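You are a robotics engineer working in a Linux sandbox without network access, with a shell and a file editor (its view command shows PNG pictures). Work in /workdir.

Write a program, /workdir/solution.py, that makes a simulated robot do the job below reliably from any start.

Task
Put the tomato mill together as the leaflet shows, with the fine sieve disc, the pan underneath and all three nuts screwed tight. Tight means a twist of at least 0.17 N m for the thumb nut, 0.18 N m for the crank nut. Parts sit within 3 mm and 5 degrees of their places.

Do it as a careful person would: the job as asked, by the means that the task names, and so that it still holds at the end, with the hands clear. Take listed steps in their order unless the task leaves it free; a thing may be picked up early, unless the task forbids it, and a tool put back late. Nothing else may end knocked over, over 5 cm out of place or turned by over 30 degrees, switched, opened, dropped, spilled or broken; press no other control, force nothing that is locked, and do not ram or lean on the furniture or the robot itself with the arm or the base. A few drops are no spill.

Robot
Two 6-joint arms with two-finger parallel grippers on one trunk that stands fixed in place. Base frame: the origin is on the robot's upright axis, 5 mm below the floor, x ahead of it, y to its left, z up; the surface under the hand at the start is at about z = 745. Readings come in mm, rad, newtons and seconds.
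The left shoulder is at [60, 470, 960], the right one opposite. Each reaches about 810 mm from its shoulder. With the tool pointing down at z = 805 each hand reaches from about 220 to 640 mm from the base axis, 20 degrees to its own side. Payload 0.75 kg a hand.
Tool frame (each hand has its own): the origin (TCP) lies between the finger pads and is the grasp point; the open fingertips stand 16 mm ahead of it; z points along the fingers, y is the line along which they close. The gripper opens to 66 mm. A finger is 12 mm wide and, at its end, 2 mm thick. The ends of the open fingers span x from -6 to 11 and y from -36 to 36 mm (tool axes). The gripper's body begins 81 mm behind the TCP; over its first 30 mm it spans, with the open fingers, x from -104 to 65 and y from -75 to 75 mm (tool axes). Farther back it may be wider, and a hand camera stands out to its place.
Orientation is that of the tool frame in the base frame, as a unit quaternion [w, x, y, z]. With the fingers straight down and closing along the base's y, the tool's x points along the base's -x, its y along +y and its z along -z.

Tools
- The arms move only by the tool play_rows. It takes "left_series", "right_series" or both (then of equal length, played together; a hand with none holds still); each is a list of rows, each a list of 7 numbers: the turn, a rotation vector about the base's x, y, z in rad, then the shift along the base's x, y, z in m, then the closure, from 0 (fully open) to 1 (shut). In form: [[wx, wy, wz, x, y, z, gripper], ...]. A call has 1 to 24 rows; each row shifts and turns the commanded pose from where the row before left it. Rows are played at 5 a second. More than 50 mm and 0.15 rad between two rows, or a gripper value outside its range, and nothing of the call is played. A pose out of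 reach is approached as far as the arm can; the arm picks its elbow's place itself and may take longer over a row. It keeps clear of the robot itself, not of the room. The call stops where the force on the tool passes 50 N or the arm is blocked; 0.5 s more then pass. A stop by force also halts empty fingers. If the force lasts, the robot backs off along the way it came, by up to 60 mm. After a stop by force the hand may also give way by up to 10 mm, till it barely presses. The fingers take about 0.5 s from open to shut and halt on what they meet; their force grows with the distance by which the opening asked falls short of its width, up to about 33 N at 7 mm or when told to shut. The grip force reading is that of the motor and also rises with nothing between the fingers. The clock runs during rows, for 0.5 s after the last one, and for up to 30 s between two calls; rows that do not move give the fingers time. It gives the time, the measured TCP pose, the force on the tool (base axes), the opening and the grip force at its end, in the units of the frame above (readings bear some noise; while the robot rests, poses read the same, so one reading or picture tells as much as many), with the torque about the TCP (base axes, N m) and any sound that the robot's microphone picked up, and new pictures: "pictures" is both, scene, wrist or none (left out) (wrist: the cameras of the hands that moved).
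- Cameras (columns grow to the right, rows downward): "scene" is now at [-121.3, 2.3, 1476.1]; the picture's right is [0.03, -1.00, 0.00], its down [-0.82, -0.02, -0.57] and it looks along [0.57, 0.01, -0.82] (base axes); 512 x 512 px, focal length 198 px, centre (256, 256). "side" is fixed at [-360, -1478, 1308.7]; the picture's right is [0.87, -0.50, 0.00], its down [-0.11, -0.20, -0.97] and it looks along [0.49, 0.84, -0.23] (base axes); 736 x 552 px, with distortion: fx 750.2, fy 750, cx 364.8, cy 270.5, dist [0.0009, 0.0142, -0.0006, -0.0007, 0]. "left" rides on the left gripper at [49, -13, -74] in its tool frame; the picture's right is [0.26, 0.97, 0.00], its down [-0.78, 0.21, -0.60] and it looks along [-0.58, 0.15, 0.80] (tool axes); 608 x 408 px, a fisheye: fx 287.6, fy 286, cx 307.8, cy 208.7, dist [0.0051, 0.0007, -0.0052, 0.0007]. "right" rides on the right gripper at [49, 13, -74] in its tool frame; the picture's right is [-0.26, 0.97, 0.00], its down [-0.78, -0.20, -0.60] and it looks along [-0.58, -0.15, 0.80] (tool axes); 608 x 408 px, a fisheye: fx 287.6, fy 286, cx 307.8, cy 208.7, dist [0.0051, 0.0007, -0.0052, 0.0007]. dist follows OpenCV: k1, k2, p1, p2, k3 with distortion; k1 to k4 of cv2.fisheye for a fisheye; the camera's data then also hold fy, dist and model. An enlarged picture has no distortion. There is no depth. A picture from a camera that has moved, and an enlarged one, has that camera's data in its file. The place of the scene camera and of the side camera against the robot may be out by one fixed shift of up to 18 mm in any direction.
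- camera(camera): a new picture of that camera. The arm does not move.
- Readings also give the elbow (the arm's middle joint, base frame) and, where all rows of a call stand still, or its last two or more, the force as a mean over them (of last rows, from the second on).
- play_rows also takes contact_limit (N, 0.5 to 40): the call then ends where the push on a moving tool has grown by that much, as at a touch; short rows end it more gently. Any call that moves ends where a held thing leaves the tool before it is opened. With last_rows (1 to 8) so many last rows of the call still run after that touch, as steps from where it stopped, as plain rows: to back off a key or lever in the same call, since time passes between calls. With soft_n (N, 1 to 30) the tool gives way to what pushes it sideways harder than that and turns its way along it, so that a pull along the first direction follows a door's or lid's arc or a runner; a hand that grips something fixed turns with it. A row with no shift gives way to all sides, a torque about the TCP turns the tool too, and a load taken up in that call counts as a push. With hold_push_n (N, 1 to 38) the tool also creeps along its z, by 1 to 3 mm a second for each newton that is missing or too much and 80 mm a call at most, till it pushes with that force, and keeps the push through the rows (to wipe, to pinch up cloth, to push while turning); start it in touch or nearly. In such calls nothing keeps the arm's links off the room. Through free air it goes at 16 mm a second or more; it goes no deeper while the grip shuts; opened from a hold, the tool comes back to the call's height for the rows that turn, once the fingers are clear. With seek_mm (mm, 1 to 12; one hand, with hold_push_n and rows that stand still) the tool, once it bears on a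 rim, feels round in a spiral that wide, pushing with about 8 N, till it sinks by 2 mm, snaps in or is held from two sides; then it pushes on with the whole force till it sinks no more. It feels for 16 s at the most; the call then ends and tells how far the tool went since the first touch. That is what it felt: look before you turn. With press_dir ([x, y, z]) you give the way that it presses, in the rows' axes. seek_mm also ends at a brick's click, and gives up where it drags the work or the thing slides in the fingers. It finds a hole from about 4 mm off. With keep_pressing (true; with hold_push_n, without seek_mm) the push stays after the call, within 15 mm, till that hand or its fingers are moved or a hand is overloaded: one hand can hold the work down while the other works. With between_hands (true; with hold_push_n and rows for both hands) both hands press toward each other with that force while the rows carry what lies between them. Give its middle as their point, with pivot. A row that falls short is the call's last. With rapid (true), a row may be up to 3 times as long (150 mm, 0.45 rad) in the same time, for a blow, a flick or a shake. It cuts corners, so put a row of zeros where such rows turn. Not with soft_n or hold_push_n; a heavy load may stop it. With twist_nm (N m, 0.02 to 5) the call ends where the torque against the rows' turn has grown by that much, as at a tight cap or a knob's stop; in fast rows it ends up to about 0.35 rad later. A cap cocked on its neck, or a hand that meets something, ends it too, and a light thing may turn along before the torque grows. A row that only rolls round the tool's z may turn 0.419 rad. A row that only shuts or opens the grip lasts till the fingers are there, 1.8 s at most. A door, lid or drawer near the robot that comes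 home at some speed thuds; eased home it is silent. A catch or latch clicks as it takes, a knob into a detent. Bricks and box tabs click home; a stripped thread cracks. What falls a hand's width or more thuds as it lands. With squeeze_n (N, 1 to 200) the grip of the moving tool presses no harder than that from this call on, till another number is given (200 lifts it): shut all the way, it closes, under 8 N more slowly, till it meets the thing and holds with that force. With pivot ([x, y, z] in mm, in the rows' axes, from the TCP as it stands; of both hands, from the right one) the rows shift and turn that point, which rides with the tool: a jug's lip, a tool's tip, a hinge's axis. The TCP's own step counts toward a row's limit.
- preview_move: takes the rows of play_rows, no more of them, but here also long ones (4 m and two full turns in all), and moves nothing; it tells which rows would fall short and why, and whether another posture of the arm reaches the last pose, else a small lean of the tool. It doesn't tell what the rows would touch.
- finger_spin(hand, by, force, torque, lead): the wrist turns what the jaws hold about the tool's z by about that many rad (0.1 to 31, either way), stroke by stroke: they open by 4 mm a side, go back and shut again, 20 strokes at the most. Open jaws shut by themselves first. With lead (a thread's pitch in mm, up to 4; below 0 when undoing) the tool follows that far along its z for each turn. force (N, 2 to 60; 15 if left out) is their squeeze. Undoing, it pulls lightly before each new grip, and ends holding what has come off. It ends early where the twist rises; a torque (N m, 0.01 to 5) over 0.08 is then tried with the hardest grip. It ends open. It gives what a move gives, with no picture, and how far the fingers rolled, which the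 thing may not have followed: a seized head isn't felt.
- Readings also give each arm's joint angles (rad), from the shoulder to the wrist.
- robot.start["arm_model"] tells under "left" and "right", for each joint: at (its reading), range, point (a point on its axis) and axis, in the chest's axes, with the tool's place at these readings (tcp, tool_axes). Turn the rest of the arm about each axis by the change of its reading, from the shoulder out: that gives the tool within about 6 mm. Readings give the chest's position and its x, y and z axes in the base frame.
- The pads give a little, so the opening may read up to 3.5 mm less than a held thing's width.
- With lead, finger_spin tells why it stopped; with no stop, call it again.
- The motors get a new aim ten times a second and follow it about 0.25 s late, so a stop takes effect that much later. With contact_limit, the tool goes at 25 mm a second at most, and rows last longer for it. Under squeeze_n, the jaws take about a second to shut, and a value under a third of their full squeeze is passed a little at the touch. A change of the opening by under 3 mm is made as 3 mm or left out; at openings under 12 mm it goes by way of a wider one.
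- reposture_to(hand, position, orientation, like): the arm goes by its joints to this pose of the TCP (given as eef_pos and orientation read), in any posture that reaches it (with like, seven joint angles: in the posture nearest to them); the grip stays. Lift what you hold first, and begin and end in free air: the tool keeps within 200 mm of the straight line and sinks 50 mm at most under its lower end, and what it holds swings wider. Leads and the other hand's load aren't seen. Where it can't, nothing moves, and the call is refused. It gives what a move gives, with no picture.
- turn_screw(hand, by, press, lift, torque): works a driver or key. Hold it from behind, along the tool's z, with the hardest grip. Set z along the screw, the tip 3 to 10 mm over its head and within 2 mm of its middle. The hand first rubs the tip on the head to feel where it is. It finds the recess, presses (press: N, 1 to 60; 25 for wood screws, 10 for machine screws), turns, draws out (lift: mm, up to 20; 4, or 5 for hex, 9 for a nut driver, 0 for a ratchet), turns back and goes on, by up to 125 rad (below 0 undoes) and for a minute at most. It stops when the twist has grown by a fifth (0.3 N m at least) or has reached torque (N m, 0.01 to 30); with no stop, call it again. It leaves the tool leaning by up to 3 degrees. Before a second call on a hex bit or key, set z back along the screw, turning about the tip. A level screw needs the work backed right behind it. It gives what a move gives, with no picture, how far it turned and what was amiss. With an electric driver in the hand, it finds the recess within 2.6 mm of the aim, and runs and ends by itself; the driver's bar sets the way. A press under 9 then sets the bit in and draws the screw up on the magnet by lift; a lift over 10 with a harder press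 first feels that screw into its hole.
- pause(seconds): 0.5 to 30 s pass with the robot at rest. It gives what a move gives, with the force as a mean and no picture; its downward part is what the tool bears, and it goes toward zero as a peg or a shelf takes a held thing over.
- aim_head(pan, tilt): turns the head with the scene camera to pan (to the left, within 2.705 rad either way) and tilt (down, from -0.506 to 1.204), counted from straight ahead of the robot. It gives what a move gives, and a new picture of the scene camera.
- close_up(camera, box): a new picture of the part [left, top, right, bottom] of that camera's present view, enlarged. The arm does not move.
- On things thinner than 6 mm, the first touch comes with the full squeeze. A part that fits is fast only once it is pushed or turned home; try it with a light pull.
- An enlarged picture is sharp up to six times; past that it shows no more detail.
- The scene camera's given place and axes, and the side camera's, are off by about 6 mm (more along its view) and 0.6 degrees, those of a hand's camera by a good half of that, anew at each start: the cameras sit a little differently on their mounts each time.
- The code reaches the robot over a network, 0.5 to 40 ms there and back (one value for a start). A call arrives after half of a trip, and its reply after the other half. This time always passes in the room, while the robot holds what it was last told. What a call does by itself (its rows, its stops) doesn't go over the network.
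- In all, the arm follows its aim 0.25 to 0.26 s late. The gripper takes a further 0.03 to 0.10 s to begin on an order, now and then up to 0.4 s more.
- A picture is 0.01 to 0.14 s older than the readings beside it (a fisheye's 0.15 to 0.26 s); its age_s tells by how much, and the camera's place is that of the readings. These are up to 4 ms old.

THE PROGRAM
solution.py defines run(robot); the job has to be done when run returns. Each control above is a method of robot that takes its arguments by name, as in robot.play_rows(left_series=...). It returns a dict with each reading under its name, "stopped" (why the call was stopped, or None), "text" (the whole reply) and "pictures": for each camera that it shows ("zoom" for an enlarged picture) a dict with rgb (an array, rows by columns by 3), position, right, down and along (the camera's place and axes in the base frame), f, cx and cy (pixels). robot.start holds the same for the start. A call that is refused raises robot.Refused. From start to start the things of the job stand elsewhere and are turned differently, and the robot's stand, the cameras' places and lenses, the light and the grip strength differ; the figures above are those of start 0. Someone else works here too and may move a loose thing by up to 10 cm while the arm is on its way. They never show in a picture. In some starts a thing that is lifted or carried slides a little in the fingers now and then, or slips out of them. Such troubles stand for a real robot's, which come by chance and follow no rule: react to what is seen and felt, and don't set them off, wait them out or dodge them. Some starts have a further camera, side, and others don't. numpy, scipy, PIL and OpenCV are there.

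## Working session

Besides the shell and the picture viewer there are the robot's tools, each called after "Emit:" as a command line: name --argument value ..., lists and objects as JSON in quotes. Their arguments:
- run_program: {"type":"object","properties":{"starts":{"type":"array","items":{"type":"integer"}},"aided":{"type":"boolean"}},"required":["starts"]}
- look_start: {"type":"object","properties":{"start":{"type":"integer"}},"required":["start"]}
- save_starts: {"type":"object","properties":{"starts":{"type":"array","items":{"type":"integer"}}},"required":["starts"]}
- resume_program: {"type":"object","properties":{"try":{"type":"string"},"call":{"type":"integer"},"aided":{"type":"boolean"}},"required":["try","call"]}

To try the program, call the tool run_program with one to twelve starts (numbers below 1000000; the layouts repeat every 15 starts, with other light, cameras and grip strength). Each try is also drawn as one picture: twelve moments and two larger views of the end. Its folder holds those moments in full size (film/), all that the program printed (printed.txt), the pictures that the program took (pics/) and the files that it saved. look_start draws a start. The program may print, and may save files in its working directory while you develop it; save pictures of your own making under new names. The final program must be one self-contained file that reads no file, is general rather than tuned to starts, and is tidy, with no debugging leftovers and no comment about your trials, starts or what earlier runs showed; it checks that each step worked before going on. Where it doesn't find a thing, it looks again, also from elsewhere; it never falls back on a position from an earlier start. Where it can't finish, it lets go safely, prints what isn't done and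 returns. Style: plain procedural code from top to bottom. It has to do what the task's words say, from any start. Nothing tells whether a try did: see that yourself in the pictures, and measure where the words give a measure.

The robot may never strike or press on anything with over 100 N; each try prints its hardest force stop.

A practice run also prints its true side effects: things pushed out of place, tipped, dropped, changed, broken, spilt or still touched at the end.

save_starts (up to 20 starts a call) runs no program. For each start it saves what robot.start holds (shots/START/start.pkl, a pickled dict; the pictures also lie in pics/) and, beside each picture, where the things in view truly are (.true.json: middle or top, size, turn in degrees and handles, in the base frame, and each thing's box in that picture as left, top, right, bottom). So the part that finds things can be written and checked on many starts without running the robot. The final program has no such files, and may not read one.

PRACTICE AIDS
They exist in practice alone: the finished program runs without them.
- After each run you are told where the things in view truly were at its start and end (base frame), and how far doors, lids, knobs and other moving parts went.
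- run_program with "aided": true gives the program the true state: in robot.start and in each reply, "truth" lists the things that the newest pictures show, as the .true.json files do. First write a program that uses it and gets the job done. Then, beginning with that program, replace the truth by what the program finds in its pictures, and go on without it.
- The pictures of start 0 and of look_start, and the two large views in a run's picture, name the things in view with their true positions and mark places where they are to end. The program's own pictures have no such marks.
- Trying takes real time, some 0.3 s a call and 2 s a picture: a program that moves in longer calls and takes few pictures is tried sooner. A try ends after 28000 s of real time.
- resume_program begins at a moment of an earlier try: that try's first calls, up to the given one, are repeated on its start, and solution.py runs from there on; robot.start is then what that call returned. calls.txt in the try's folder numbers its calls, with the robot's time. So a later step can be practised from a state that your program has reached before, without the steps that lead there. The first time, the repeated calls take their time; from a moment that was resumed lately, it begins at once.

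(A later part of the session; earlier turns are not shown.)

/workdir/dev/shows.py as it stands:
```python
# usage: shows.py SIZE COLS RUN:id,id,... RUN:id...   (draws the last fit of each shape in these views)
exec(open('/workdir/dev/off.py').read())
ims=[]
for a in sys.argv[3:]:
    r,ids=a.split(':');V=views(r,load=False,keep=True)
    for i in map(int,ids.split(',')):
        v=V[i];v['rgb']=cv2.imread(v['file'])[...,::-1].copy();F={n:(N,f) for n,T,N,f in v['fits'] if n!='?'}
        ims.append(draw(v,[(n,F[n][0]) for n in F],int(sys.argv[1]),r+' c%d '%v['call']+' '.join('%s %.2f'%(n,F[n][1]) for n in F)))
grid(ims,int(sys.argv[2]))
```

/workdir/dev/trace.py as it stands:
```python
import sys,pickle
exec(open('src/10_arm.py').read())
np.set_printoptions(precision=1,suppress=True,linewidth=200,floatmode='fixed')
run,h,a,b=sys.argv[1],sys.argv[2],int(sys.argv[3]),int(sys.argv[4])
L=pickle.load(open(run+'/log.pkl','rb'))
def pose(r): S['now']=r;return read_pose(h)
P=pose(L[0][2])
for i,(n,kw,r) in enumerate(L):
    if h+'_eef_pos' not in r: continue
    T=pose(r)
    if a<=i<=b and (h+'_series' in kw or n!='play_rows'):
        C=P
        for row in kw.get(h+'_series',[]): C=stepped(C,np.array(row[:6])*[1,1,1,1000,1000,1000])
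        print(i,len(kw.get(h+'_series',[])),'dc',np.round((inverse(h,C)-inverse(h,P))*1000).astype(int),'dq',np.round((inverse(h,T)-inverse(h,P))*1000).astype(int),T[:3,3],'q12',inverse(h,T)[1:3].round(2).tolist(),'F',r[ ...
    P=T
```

```bash
cd /workdir && python3 dev/trace.py runs/037_start22 right 893 910 | cut -c1-200; python3 dev/shows.py 400 3 37_22:217,220,221
```

```text
893 2 dc [0 0 0 0 0 0] dq [  1   0  -4 -12   7  13] [ 644.9 -136.3  783.3] q12 [0.99, 1.05] F [-14.4, -8.4, 3.3] -0.04 36.0 
894 13 dc [   1  134 -192   -2   56    8] dq [   2  125 -186   -3   49    9] [ 663.0 -124.0  765.3] q12 [1.11, 0.86] F [-15.0, -8.4, 7.9] 0.04 36.0 
895 2 dc [0 0 0 0 0 0] dq [  1   8 -11   6  -2  -6] [ 663.9 -122.0  764.5] q12 [1.12, 0.85] F [-3.8, -1.6, 4.2] 0.08 18.6 
896 2 dc [0 0 0 0 0 0] dq [  1   1  -4 -10   6  11] [ 663.9 -122.2  764.5] q12 [1.12, 0.84] F [-13.3, -8.6, 6.4] -0.02 18.3 
897 16 dc [   1 -128   16  -12   82   15] dq [ -1 -85  15   9  84 -12] [ 661.4 -122.5  807.5] q12 [1.04, 0.86] F [9.0, 5.4, -5.7] -0.01 12.0 
898 23 dc [  -1 -289   65    1   85    0] dq [   0 -251    1  -16  112   18] [ 663.1 -123.1  967.2] q12 [0.79, 0.86] F [4.8, 2.9, -5.5] -0.02 12.0 
899 24 dc [ 543 -529  861 -477 -110  754] dq [ 550 -556  840 -493  -77  758] [357.8 -38.3 978.2] q12 [0.23, 1.7] F [6.3, 11.2, -0.4] -0.15 12.0 
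900 4 dc [ 121 -118  188 -107  -20  166] dq [ 118 -122  184 -101  -13  155] [295.5 -53.5 973.7] q12 [0.11, 1.88] F [4.3, 10.8, -1.1] -0.15 12.0 
901 3 dc [  0  35  18 -25 -25  29] dq [  0   8  20 -26 -24  30] [295.2 -54.5 965.7] q12 [0.11, 1.9] F [0.4, 0.9, 3.4] -0.18 12.0 
902 1 dc [0 0 0 0 0 0] dq [0 0 0 0 0 0] [295.2 -54.5 965.7] q12 [0.11, 1.9] F [-0.3, 1.8, 3.0] -0.2 12.0 
907 1 dc [ -1 -12  -7   3   5  -2] dq [ 0  0  1 -2  1  6] [295.2 -54.8 965.5] q12 [0.11, 1.91] F [0.7, 3.1, -0.6] -0.15 12.0 
908 2 dc [0 0 0 0 0 0] dq [-2 -1  1 -3 -5 -2] [295.9 -54.5 966.0] q12 [0.11, 1.91] F [2.9, 6.3, 0.8] -0.21 24.0 
909 5 dc [  35 -121   41   38   82  -30] dq [  35 -110   34   32   78  -25] [276.1 -71.2 995.6] q12 [0.0, 1.94] F [3.7, 10.1, -0.9] 0.18 24.0 
910 16 dc [-1245  -371    23   560   920  -916] dq [-1250  -378     2   567   941  -916] [ 299.9 -476.2 1061.7] q12 [-0.37, 1.94] F [6.7, 0.8, 0.6] -0.03 24.0 
```

View /tmp/m.png

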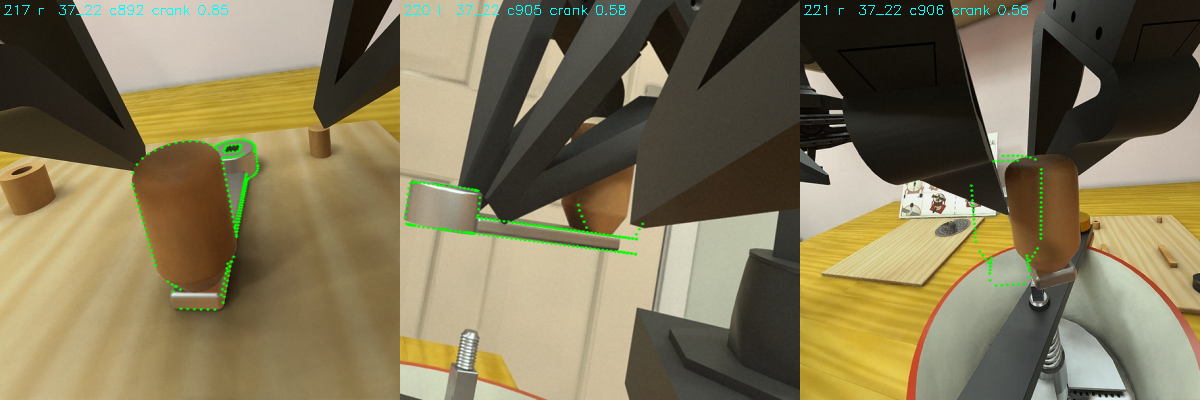

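```bash
cd /workdir && for r in runs/037_start2? runs/037_start30 runs/031_start*; do s=$(grep -m1 " mill " $r/out.txt | awk '{print substr($NF,1,5)}'); echo "$r $s $(grep -E 'at grip crank [0-9]' $r/out.txt | head -1 | sed 's/.*crank//' ) $(grep -E 'held crank \[' $r/out.txt | head -1 | sed 's/.*held crank//')"; done; cat src/31_parts.py
```

```text
runs/037_start20 1.043  0 [ 0.16  0.82  1.3   0.06  1.12 -0.01] [ 0.1 -0.   0.1]  [-0.6 -2.2 0.8 yaw 2.5 tilt 0.8 0.1] 19.6
runs/037_start21 1.000  20 [ 0.4   1.03  0.91 -0.01  0.85 -0.01] [-0.3 -0.5 -1.3]  [2.7 -1.6 0.1 yaw -0.4 tilt 0.1 0.3] 19.2
runs/037_start22 0.993  40 [ 0.51  1.11  0.86  0.04  0.5  -0.06] [-0.3  0.8  2.3]  [16.4 12.7 -0.5 yaw 11.9 tilt 2.4 -7.7] 12.0
runs/037_start23 1.025  0 [ 0.28  1.01  0.93  0.04  1.21 -0.07] [-0.4 -0.4 -0.4]  [-1.1 3.3 0.8 yaw 2.5 tilt 1.0 -1.5] 19.0
runs/037_start24 1.012  15 [ 0.41  1.    0.96 -0.05  0.97  0.01] [-0.5  0.2 -0.7]  [1.3 -2.9 -0.5 yaw -1.5 tilt 0.8 1.5] 18.7
runs/037_start25 1.005  10 [ 0.25  0.96  1.02  0.02  0.94 -0.1 ] [-0.3 -0.4 -0.2]  [1.0 0.4 0.1 yaw 0.3 tilt 0.3 -0.8] 18.5
runs/037_start26 1.006  0 [0.28 0.91 1.11 0.06 1.15 0.06] [-0.8  0.3 -1.5]  [2.0 1.4 1.8 yaw 1.4 tilt 0.6 0.5] 18.6
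runs/037_start27 1.034  10 [ 0.44  1.04  0.84 -0.14  1.11  0.05] [ 0.4  0.8 -0.9]  [-0.4 -0.5 0.2 yaw -0.1 tilt 0.3 -1.6] 19.1
runs/037_start28 1.025  20 [ 0.46  0.96  1.01 -0.03  0.85  0.09] [-0.5 -0.5  1.4]  [0.7 -1.1 0.4 yaw -1.4 tilt -0.2 -2.0] 19.4
runs/037_start29 0.988  20 [ 0.41  1.04  0.91 -0.08  0.85 -0.01] [ 0.4 -0.7  0.1]  [-0.2 -0.2 1.0 yaw -0.9 tilt -0.5 -1.8] 18.2
runs/037_start30 0.999  5 [0.31 0.97 0.97 0.   1.14 0.12] [-0.9  0.1 -1.2]  [-0.4 -0.5 0.5 yaw 0.0 tilt 0.7 -0.9] 18.3
runs/031_start0 0.997  
runs/031_start1 1.010  15 [ 0.41  0.97  0.99 -0.04  0.97  0.16] [ 1.  -0.1  0.2]  [226, 227] 0.71 0.75 [-0.1 -3.0 0.8 yaw -1.4 tilt -0.1 -1.4] 18.6
runs/031_start11 1.004  0 [0.28 0.89 1.14 0.06 1.13 0.05] [ 0.3 -0.7  0. ]  [229, 230] 0.56 0.58 [1.6 0.1 -0.0 yaw 2.0 tilt 0.2 -0.3] 18.7
runs/031_start12 1.033  10 [ 0.44  1.02  0.87 -0.14  1.1   0.06] [-2.  -1.5 -2.3]  [203, 204] 0.41 0.51 [1.6 -1.9 -0.8 yaw -2.1 tilt -0.1 -1.4] 19.7
runs/031_start13 1.025  20 [ 0.46  0.96  1.03 -0.03  0.84  0.07] [-0.2  0.3 -0.8]  [239, 240] 0.77 0.75 [0.2 -0.4 1.2 yaw 0.0 tilt -0.6 0.5] 18.8
runs/031_start2 0.995  20 [0.38 1.06 0.87 0.02 0.91 0.05] [ 0.  -0.8 -0.2]  [226, 227] 0.67 0.71 [0.5 -0.8 0.7 yaw -3.7 tilt -1.5 -1.9] 18.2
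runs/031_start3 1.007  0 [ 0.37  0.93  1.09 -0.01  1.11 -0.  ] [ 0.  -0.6 -0.1]  [248, 249] 0.29 0.33 [0.1 -0.2 0.6 yaw 2.7 tilt -1.3 2.3] 18.7
runs/031_start4 0.998  10 [ 0.41  1.01  0.92 -0.03  1.04  0.06] [-0.2  0.1 -1.3]  [214, 215] 0.71 0.73 [-0.2 0.2 -0.3 yaw -0.1 tilt -0.2 -2.6] 18.3
runs/031_start6 1.001  
runs/031_start7 0.994  40 [ 0.6   1.16  0.75 -0.48  0.67  0.74] [-0.1 -0.7  2. ]  [232, 233] 0.67 0.67 [0.5 0.2 0.0 yaw 0.2 tilt -0.2 1.1] 19.4
# Each thing stands on its origin, with x pointing away from its front; sizes are scaled to what is seen.
STUD = 87.35
SHAPES = {
    'frame': box(-66, 66, -85, 85, 1.3, 6.6) + ring(51.8, 9) + ring(55.3, 70.6) + ring(44.2, 71.8)
    + wall(55.3, 70.6, 55.3, 89, 3.5) + wall(55.3, 89, 75, 145.6, 3.7) + ring(75, 145.6) + ring(71.3, 145.6)
    + sum((rod(4.3, 8, 95, 33.1 * i, 74 * j) for i in (-1, 1) for j in (-1, 1)), [])
    + sum((box(-12, 12, 75 * j, 100.5 * j, 138.2, 145) + rod(2.8, 145, 163.4, 0, STUD * j)
           + ring(2.2, 164.4, 0, STUD * j) for j in (-1, 1)), []),
    'pan': wall(48.3, 2.5, 51.6, 41, 2) + ring(51.9, 42.7) + ring(48.3, 2.4) + ring(47, 2)
    + box(-126, -53, -8.15, 8.15, 32.25, 38.7) + solid(circle(48, 0, count=18), circle(48, 2, count=18)),
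    'disc': rod(50.8, 0, 2) + ring(50.8, 1.6) + drum(8.55, 2, 17.2) + ring(5, 17.2),
    'rotor': drum(10.4, 13.7, 32.6) + rod(5.67, 32.6, 78) + ring(5.67, 78) + box(-3.25, 3.25, -3.25, 3.25, 79, 89.6)
    + rod(2.75, 89.6, 99) + ring(2.2, 100) + blade(46.4, -89, 190, 0.8, 28.8),
    'spring': rod(8.85, 1.5, 31) + ring(8.85, 31) + ring(7.05, 31) + ring(8.85, 1.5),
    'bar': box(-12.25, 12.25, -100.6, 100.6, 0.3, 7.4) + ring(6.3, 7.4) + ring(3.55, 7.4, 0, STUD)
    + ring(3.55, 7.4, 0, -STUD),
    'thumb nut': drum(11.8, 3.7, 13.2) + ring(3.1, 13.2) + drum(7.1, 0, 3.7) + ring(3.95, 0),
    'crank': rod(10.1, 1, 10.7) + rounded(ring(9.1, 1) + ring(9.1, 10.7), 1) + oblong(-3.55, 3.55, -3.55, 3.55, 11.7)
    + rounded(oblong(-64.5, 0, -5.1, 5.1, 1) + oblong(-64.5, 0, -5.1, 5.1, 3.4), 1)
    + side(7, 5, 10.4, 11.5, -58.2) + rod(10.4, 11.5, 34, -58.2) + rounded(ring(6.8, 34.1, -58.2), 3.6),
    'crank nut': drum(12.35, 0, 14.3) + ring(10.45, 16.2) + ring(3.95, 0),
    'tip': rod(2.8, -10, -1) + ring(2.2, 0),
}
TEXTURES = {'spring': sum((ring(8.9, z) for z in (9, 16, 23)), [])}
ROUND = ('disc', 'spring', 'thumb nut', 'crank nut')

# The ranges of log(red / green), of log(green / blue) and of the strength of a thing's pattern.
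LOOKS = {'grey': ([-0.2, -0.2, 0], [0.3, 0.35, 9]), 'frame': ([0.3, -0.3, 0], [1.3, 0.7, 9]),
         'crank': ([-0.1, -0.1, 0], [0.4, 0.7, 9]), 'thumb nut': ([0, 0.45, 0], [0.7, 2.5, 9]),
         'spring': ([-0.2, -0.2, 0.27], [0.3, 0.35, 9])}
```

```bash
cd /workdir && for r in runs/037_start2? runs/037_start30; do echo "$r"; grep -E 'FITTED pan' $r/out.txt | cut -c1-120; done; grep -n "Trying" runs/037_start26/out.txt | cut -c1-200
```

```text
runs/037_start20
178   FITTED pan [2.0 -0.7 10.0 yaw 0.0 tilt -0.2 -0.3] [0.7 2.  0. ]
216   FITTED pan [1.3 -0.8 9.9 yaw -0.0 tilt -0.2 -0.2] [0.8 1.3 0.1]
runs/037_start21
209   FITTED pan [-0.3 0.4 8.9 yaw -0.1 tilt 0.0 -0.7] [-0.4 -0.3  0.7]
runs/037_start22
201   FITTED pan [0.4 -0.2 9.8 yaw 0.7 tilt -0.1 -0.5] [ 0.2  0.4 -0.3]
runs/037_start23
177   FITTED pan [2.9 1.8 10.0 yaw -0.9 tilt 0.0 -0.3] [-1.9  2.9 -0.2]
215   FITTED pan [0.9 -1.3 10.0 yaw -0.5 tilt -0.4 -0.1] [ 1.3  1.  -0.1]
runs/037_start24
172   FITTED pan [0.4 -1.4 9.8 yaw 0.3 tilt -0.2 -0.3] [ 1.4  0.5 -0.1]
runs/037_start25
226   FITTED pan [-0.9 -0.7 10.1 yaw -0.2 tilt -0.2 -0.1] [ 0.7 -1.  -0.4]
runs/037_start26
209   FITTED pan [2.0 -1.1 9.8 yaw 1.3 tilt 0.2 -0.7] [ 1.3  1.8 -0.2]
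247   FITTED pan [0.8 -1.0 9.9 yaw -0.4 tilt -0.2 -0.5] [ 1.1  0.7 -0.2]
runs/037_start27
177   FITTED pan [0.4 1.7 10.5 yaw 0.5 tilt -0.2 -0.3] [-1.7  0.4 -0.6]
runs/037_start28
214   FITTED pan [1.4 -0.0 10.2 yaw 1.3 tilt -0.4 -0.1] [ 0.2  1.3 -0.4]
runs/037_start29
175   FITTED pan [-1.2 0.3 9.6 yaw -0.5 tilt 0.2 -0.6] [-0.3 -1.2 -0.1]
runs/037_start30
177   FITTED pan [2.4 -1.0 9.8 yaw 1.8 tilt -0.2 -0.2] [ 1.1  2.4 -0.2]
221   FITTED pan [0.3 2.8 10.0 yaw 0.5 tilt -0.4 -0.1] [-2.8  0.4 -0.4]
259   FITTED pan [1.5 -1.9 10.0 yaw -0.2 tilt -0.4 -0.2] [ 1.9  1.5 -0.4]
301   FITTED pan [0.8 -0.4 10.0 yaw -0.7 tilt -0.4 -0.2] [ 0.4  0.8 -0.4]
21:98 Trying again, as the right arm stopped: stopped in row 15 (right hand): the arm was blocked; the commanded pose is now the measured one.
47:209 Trying again, as the pan does not sit in its place.
173:683 Trying again, as the right arm stopped: stopped in row 5 (right hand): the held thing left the tool; the commanded pose is now the measured one.
```

```bash
cd /workdir && python3 dev/trace.py runs/037_start26 right 680 683 | cut -c1-200; python3 dev/trace.py runs/037_start26 right 90 98 | cut -c1-200; sed -n 12,32p runs/037_start26/out.txt | cut -c1-150; cat dev/build.sh dev/full.py; cat dev/log.py | head -80
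```

```text
680 1 dc [-1  0 -9 -5 10  5] dq [-1  0 -4 -4  2  7] [ 413.2 -244.2  769.5] q12 [0.53, 1.87] F [-8.6, -4.7, 1.7] -0.09 40.0 
681 2 dc [0 0 0 0 0 0] dq [ 0 -1  1 -1 -2 -2] [ 413.3 -244.3  769.6] q12 [0.53, 1.87] F [-4.3, -2.4, 3.1] -0.06 23.0 
682 2 dc [0 0 0 0 0 0] dq [0 0 0 0 0 0] [ 413.3 -244.3  769.6] q12 [0.53, 1.87] F [-4.2, -2.0, 3.4] -0.08 22.7 
683 8 dc [   1 -140  -19   -1  136    2] dq [  1 -67  -9  -9  75  13] [ 413.9 -244.0  798.9] q12 [0.46, 1.86] F [1.1, 1.4, 0.2] -0.04 0.0 stopped in row 5 (right hand): the held thing left the tool;
90 2 dc [0 0 0 0 0 0] dq [ 0  2  2  0 -2  1] [345.9 -33.6 938.4] q12 [0.63, 1.03] F [2.1, 3.7, 4.1] 0.03 50.0 
91 5 dc [   0   37  109   -2 -141    2] dq [   0   33  100   -1 -129   -1] [345.8 -34.2 891.3] q12 [0.67, 1.13] F [1.6, 2.1, 4.1] 0.0 50.0 
92 2 dc [0 0 0 0 0 0] dq [ 0  3  1 -2 -4  0] [346.4 -34.3 889.6] q12 [0.67, 1.13] F [3.1, 4.7, 5.3] -0.01 24.6 
93 20 dc [ -77 -337  527    5 -217  -79] dq [ -59 -312  525   13 -227  -21] [ 314.8 -122.4  891.4] q12 [0.36, 1.66] F [10.6, 20.8, -7.5] -0.42 26.2 
95 24 dc [ 277    6   17   18  -36 1697] dq [ 290   -7   25   -9    2 1558] [203.2 -72.2 887.7] q12 [0.35, 1.68] F [-5.1, -7.0, -7.5] 0.98 26.7 
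96 11 dc [  52   89 -145   12   53  511] dq [  65   96 -169    0   58  473] [187.6 -29.0 891.2] q12 [0.45, 1.52] F [-3.3, -0.9, -5.3] 1.36 27.3 
98 18 dc [-43 -27  16   5  -8 258] dq [ 10  -7  12   0 -19  99] [183.5 -27.4 891.1] q12 [0.44, 1.53] F [-0.2, 1.6, -5.8] 0.17 27.0 stopped in row 15 (right hand): the arm was blocked; the com
63   see frame [32] 0.79 0.79 [587.6 -4.6 741.8 yaw -3.8 tilt 0.0 -0.1]
82   search frame [(0.8, [321, 49], 0), (0.23, [555, -212], 0), (0.19, [300, -112], 0)]
82   see frame [33] 0.48 [321.1 49.4 741.6 yaw 7.0 tilt -0.0 0.0]
82   see frame [33] 0.82 [321.4 49.6 741.6 yaw 16.4 tilt -0.1 -0.0]
82   see frame [33] 0.36 [567.4 -214.0 741.6 yaw -96.8 tilt 0.0 0.0]
83   see frame [39] 0.80 0.80 [321.6 49.6 741.5 yaw 16.4 tilt -0.1 -0.0]
89   see frame [40] 0.76 0.76 [322.1 48.6 741.2 yaw 16.3 tilt -0.2 -0.0]
94   see frame [41] 0.56 [302.5 -34.4 741.6 yaw 7.6 tilt 0.0 -0.0]
97   see frame [42] 0.48 [267.7 6.5 741.7 yaw -67.5 tilt 0.0 -0.0]
98 Trying again, as the right arm stopped: stopped in row 15 (right hand): the arm was blocked; the commanded pose is now the measured one.
109   search frame [(0.63, [263, -1], 0), (0.18, [281, 139], 0), (0.17, [282, -174], 0)]
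109   see frame [43] 0.78 [263.4 -1.7 741.7 yaw -73.0 tilt 0.0 0.0]
109   see frame [43] 0.78 [263.5 -1.7 741.6 yaw -73.0 tilt 0.0 0.0]
110   see frame [49] 0.76 0.76 [263.4 -1.8 741.6 yaw -73.0 tilt 0.0 0.0]
116   see frame [50] 0.71 0.70 [263.7 -1.9 741.5 yaw -73.0 tilt -0.0 0.0]
133   search frame [(0.72, [288, -29], 0), (0.22, [555, -212], 0), (0.21, [593, -217], 0)]
133   see frame [51] 0.83 [288.6 -29.9 741.6 yaw -96.0 tilt -0.0 -0.0]
133   see frame [51] 0.83 [288.6 -29.9 741.6 yaw -96.0 tilt -0.0 -0.0]
133   see frame [51] 0.36 [567.3 -214.1 741.6 yaw -96.8 tilt 0.0 0.0]
134   see frame [57] 0.82 0.82 [288.6 -29.9 741.6 yaw -96.0 tilt -0.0 -0.0]
140   see pan [58] 0.73 0.73 0.64 [632.5 340.6 751.5 yaw -2.4 tilt 0.0 -0.0]
#!/bin/sh
# usage: dev/build.sh mainfile  (mainfile defines main(robot))
cd /workdir
(cat src/[1-8]*.py; echo "np.set_printoptions(precision=3,suppress=True,linewidth=200)"; cat dev/devtools.py "$@" dev/log.py) > solution.py
python3 -m py_compile solution.py
main=run
PATIENCE=5
import pickle as _pk, time as _tm
class _Log:
    def __init__(s, robot):
        s._r=robot; s.start=robot.start; s.Refused=robot.Refused; s.log=[('start',{},s._strip(robot.start))]; s.n=0
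    def _strip(s,r):
        d={k:v for k,v in r.items() if k!='pictures'}
        d['pictures']={c:{k:v for k,v in p.items() if k!='rgb'} for c,p in (r.get('pictures') or {}).items()}
        return d
    def __getattr__(s,name):
        f=getattr(s._r,name)
        def g(**kw):
            s.n+=1
            try:
                r=f(**kw)
            except s.Refused as e:
                s.log.append((name,kw,{'refused':str(e)})); raise
            s.log.append((name,kw,s._strip(r)))
            return r
        return g
    def save(s):
        _pk.dump(s.log,open('log.pkl','wb'))
def run(robot):
    R=_Log(robot)
    t=_tm.time()
    try:
        main(R)
    finally:
        R.save(); save_views(); save_state("end"); print('real',round(_tm.time()-t),'cpu',round(_tm.process_time()))
```

```bash
cd /workdir && python3 dev/shows.py 520 3 37_26:42,43,49 37_31:41,42,49
```

```text
(no output)
```

View /tmp/m.png

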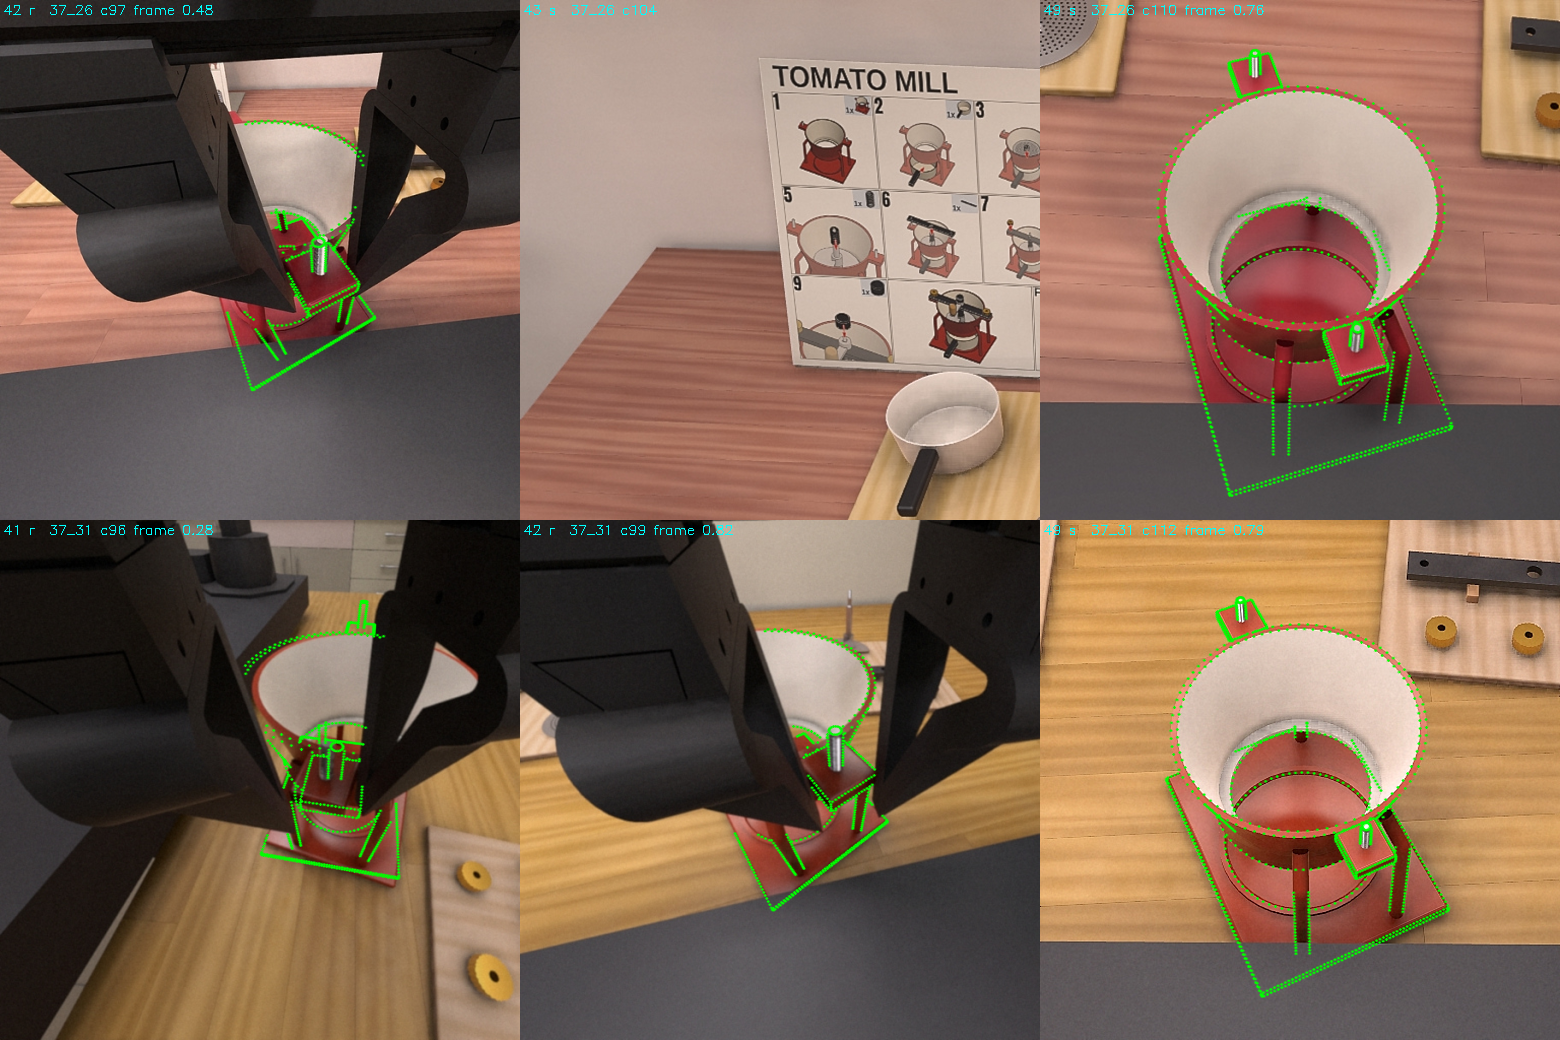

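```bash
cd /workdir && python3 dev/trace.py runs/037_start31 right 119 128 | cut -c1-200; for r in runs/037_start2? runs/037_start30; do echo "$r $(awk '/see pan/{exit} /see frame/ && NF>0 {print}' $r/out.txt | sed -E 's/.*frame \[[0-9]+\] ([0-9.]+ )+\[([-0-9]+)\.[0-9] ([-0-9]+)\.[0-9] [0-9.]+ yaw ([-0-9]+).*/\2,\3,\4:\1/' | awk -F: '$2>0.45{print $1}' | uniq | tr '\n' ' ')"; done | cut -c1-260
```

```text
119 2 dc [0 0 0 0 0 0] dq [ 1  2  3 -2 -4  2] [356.6  28.5 939.2] q12 [0.76, 0.82] F [-8.0, -15.2, -3.0] 0.06 50.0 
120 10 dc [ -16   72   41    3 -110    0] dq [ -11   69   33    0 -104    0] [366.3  34.8 891.3] q12 [0.83, 0.85] F [1.4, 2.4, 2.4] -0.01 50.0 
121 1 dc [-3  0 -9  2 15 -1] dq [-6  3  0  2  7  2] [368.0  31.9 889.4] q12 [0.83, 0.85] F [-5.9, -10.6, -0.3] 0.03 50.0 
122 1 dc [  2  -1 -14  -1   7  -4] dq [ -1   1 -14   2  13  -3] [368.3  32.1 892.7] q12 [0.83, 0.84] F [-8.7, -16.6, -2.0] 0.05 50.0 
123 2 dc [0 0 0 0 0 0] dq [  0   1   3  -1 -11   1] [369.2  33.5 891.9] q12 [0.83, 0.84] F [2.2, 5.3, 0.0] -0.14 24.8 
124 24 dc [-118  -73   81  152  159  229] dq [-153  -50   60  131  155  253] [397.1 -37.0 897.8] q12 [0.78, 0.9] F [11.0, 7.0, -4.5] -0.31 24.9 
125 10 dc [-22 -66 124   1 -56  92] dq [-30 -74 133  -2 -59 100] [400.3 -60.0 898.3] q12 [0.71, 1.03] F [11.1, 4.1, -5.5] -0.33 24.9 
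126 16 dc [ 43 -17  32   0 -15 -21] dq [ 16 -12   8  -5  -9 -19] [394.8 -54.6 902.3] q12 [0.7, 1.04] F [24.8, 17.8, 1.3] -0.31 24.9 
127 1 dc [-75  28 -52 -21  -5  32] dq [-2  3 -1 -2 -3  8] [396.4 -54.9 900.9] q12 [0.7, 1.04] F [1.4, 0.2, -4.8] -0.16 24.9 
128 2 dc [0 0 0 0 0 0] dq [-9  0  4 -6 -4  4] [400.7 -58.8 899.5] q12 [0.7, 1.04] F [-0.2, -1.3, -1.5] -0.02 37.0 
runs/037_start20 522,-72,-8 292,-35,-5 277,-18,-79 282,-31,-89 282,-32,-89 
runs/037_start21 571,63,5 292,47,12 293,46,12 287,-40,12 285,-24,-81 286,-41,-93 284,-40,-93 
runs/037_start22 491,129,10 295,109,20 295,109,23 295,-34,17 279,-4,-70 288,-11,-75 288,-12,-75 288,-12,-74 287,-37,-92 
runs/037_start23 511,-3,-6 294,28,-0 293,27,-0 287,-41,0 285,-35,-88 285,-34,-88 
runs/037_start24 527,62,-2 298,85,6 298,85,23 298,85,6 297,84,6 284,-37,6 285,-28,-86 284,-27,-86 
runs/037_start25 546,6,2 325,30,11 325,31,18 273,-2,-70 274,1,-73 275,1,-73 274,1,-73 274,0,-73 301,-33,-98 300,-34,-98 293,-37,-92 292,-37,-91 291,-37,-90 292,-37,-90 291,-37,-90 
runs/037_start26 587,-4,-3 321,49,7 321,49,16 322,48,16 302,-34,7 267,6,-67 263,-1,-73 288,-29,-96 
runs/037_start27 638,65,-2 299,95,8 299,96,12 299,94,12 285,-39,12 285,-34,-90 284,-34,-90 
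runs/037_start28 615,110,0 314,135,19 314,136,19 302,-36,10 274,-4,-78 274,-5,-78 293,-32,-98 
runs/037_start29 527,68,-5 293,100,2 293,100,1 283,-42,3 280,-29,-85 282,-34,-90 281,-33,-90 
runs/037_start30 499,21,0 297,27,7 296,26,7 285,-39,7 279,-20,-80 283,-38,-92 
```

```bash
cd /workdir && cat dev/dry.py dev/devtools.py dev/ed.py
```

```text
# dry run: perfect robot, perfect vision; catches code errors and reach problems
import io,contextlib
exec(open('/workdir/dev/off.py').read())
def save_state(*a):pass
trace=truth=save_state
W=[0];EXT={}
class R:
    class Refused(Exception):pass
    def __init__(s): s.P={h:parked(h) for h in HANDS};s.g=dict.fromkeys(HANDS,66.);s.start=s.read();s.n=0
    def read(s,stopped=None):
        d={'stopped':stopped,'text':''}
        for h in HANDS:
            x,y,z,w=Rotation.from_matrix(s.P[h][:3,:3]).as_quat()
            d.update({h+'_eef_pos':s.P[h][:3,3],h+'_orientation':[w,x,y,z],h+'_finger_gap':s.g[h],h+'_ft_force':[0,0,0],h+'_wrist_torque':[0,0,.4]})
        return d
    def play_rows(s,**k):
        s.n+=1
        for h in HANDS:
            for r in k.get(h+'_series',[]):
                assert len(k[h+'_series'])<=24
                if 'twist_nm' in k and k['twist_nm']<.2 and sys._getframe(4).f_locals.get('left',9)<1.2: return s.read('torque')
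                s.P[h]=stepped(s.P[h],np.array(r[:6])*[1,1,1,1e3,1e3,1e3]);q=inverse(h,s.P[h])
                if q[2]<.35 or abs(q[5])>3 or q[4]<.25 or q[4]>2.2 or abs(q[3])>2.4: EXT[(S['done'],h)]=q.round(2)
                if r[6]<1: s.g[h]=66*(1-r[6])
                elif 'squeeze_n' in k:
                    f=sys._getframe(4);n=f.f_code.co_name
                    s.g[h]=f.f_locals['width'] if n in('grasp','slide_mill') else 21
        return s.read()
def look(c,p,r): return {"id":0,"place":shift(0,0,2000)}
def find_mill(): pass
def scan(v,sh,poses,*a): return 1,poses[0 if len(poses)==180 else len(poses)//2]
def fit(v,sh,T,*a,**k): return .9,(raised(T,-1.5) if sh is SHAPES['pan'] and norm((T-S['mill'])[:2,3])<5 else T)
PATIENCE=0
_cg=choose_grip;G=[]
def choose_grip(hand,name,T,seat,free):
    g=_cg(hand,name,T,seat,free);G.append('%s %d %.2f'%(name[:2]+name[-1],round(180-tilt_of(g)),joints_for(hand,T@g)[2]));return g

_lower=lower
def lower(h,T): _lower(h,T);move(h,holding_at(h,T));return 0
for st in map(int,sys.argv[1:] or range(15)):
    def calibrate(robot):
        S.update(robot=robot,now=robot.start,closure=dict.fromkeys(HANDS,0.),base=dict.fromkeys(CAMERAS,np.eye(4)),offsets=dict.fromkeys(HANDS,np.zeros(6)),lag={h:np.zeros(6) for h in HANDS})
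    def take_stock(v):
        for t in truths(st):
            if t['name'] in NAMES: S['loose'].setdefault(NAMES[t['name']],[]).append(true_T(t))
        S['mill']=S['loose']['frame'][0];S['table']=S['mill'][2,3]
    slack=lambda q:np.zeros((2,6))
    EXT.clear();r=R();b=io.StringIO()
    with contextlib.redirect_stdout(b): run(r)
    print(st,' | '.join(G));G.clear()
    if EXT or 'Try' in b.getvalue(): print(st,r.n,[l for l in b.getvalue().split('\n') if l[:3] in('Try','Whi')],EXT)
import pickle as _pk
_VIEWS=[]
_snap=snap
def snap(camera,box):
    v=_snap(camera,box)
    v['id']=len(_VIEWS)
    _VIEWS.append({k:(a.copy() if hasattr(a,'copy') else a) for k,a in v.items() if k!='rgb'}|{'call':S['robot'].n,'tag':S.get('tag',''),'fits':[]})
    cv2.imwrite('v_%03d.jpg'%v['id'],v['rgb'][...,::-1],[cv2.IMWRITE_JPEG_QUALITY,97,cv2.IMWRITE_JPEG_SAMPLING_FACTOR,cv2.IMWRITE_JPEG_SAMPLING_FACTOR_444])
    return v
_fit=fit
def fit(views,shape,T,*a,**k):
    f,N=_fit(views,shape,T,*a,**k)
    name=([n for n in SHAPES if SHAPES[n] is shape]+['?'])[0]
    for v in views:
        if v['rgb'].shape[1]<1000: _VIEWS[v['id']]['fits'].append((name,T,N,f))
    return f,N
def save_state(name):
    _pk.dump({k:v for k,v in S.items() if k not in('robot','lens','now')}|{'now':{k:v for k,v in S['now'].items() if k!='pictures'},'lens':{c:{a:(b if a!='rgb' else b.shape) for a,b in p.items()} for c,p in S['lens'].items()},'call':S['robot'].n},open('state_%s.pkl'%name,'wb'))
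def save_views():
    _pk.dump(_VIEWS,open('views.pkl','wb'))
def load_state(robot,blob=None):
    import base64
    S.update(_pk.loads(base64.b64decode(blob or BLOB)));S['robot']=robot;robot.n=S['call']
    for p in S['lens'].values(): p['rgb']=np.zeros(p['rgb'],'u1')
    if 'left_eef_pos' in robot.start: S['now']=robot.start
def ps(T):
    return '[%.1f %.1f %.1f yaw %.1f tilt %.1f %.1f]'%(*T[:3,3],yaw_of(T),*np.degrees(T[:2,2]))
def truth(*names):
    for t in S['robot'].camera(camera='scene').get('truth',[]):
        if any(n in t['name'] for n in names): print('   TRUE',t['name'],t['centre'],t.get('yaw',0)+90,t.get('tilt'),t['foot_top_z'])
def trace(*a):
    print(S['robot'].n,*a,file=open('trace.txt','a'))
_print=print
def print(*a,**k):
    if 'file' in k: return _print(*a,**k)
    _print(S['robot'].n if 'robot' in S else '',*a,file=open('trace.txt','a'),**k)
    _print(S['robot'].n if 'robot' in S else '',*a,file=open('out.txt','a'),**k)
    if not (a and str(a[0]).startswith('  ')): _print(*a,**k)
def sub(f,a,b):
    f='/workdir/src/'+f;s=open(f).read();assert a in s,(f,a);open(f,'w').write(s.replace(a,b,1))
def block(f,start,end,new):
    f='/workdir/src/'+f;s=open(f).read();i=s.index(start);j=s.index(end,i) if end else len(s);open(f,'w').write(s[:i]+new+s[j:])
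```

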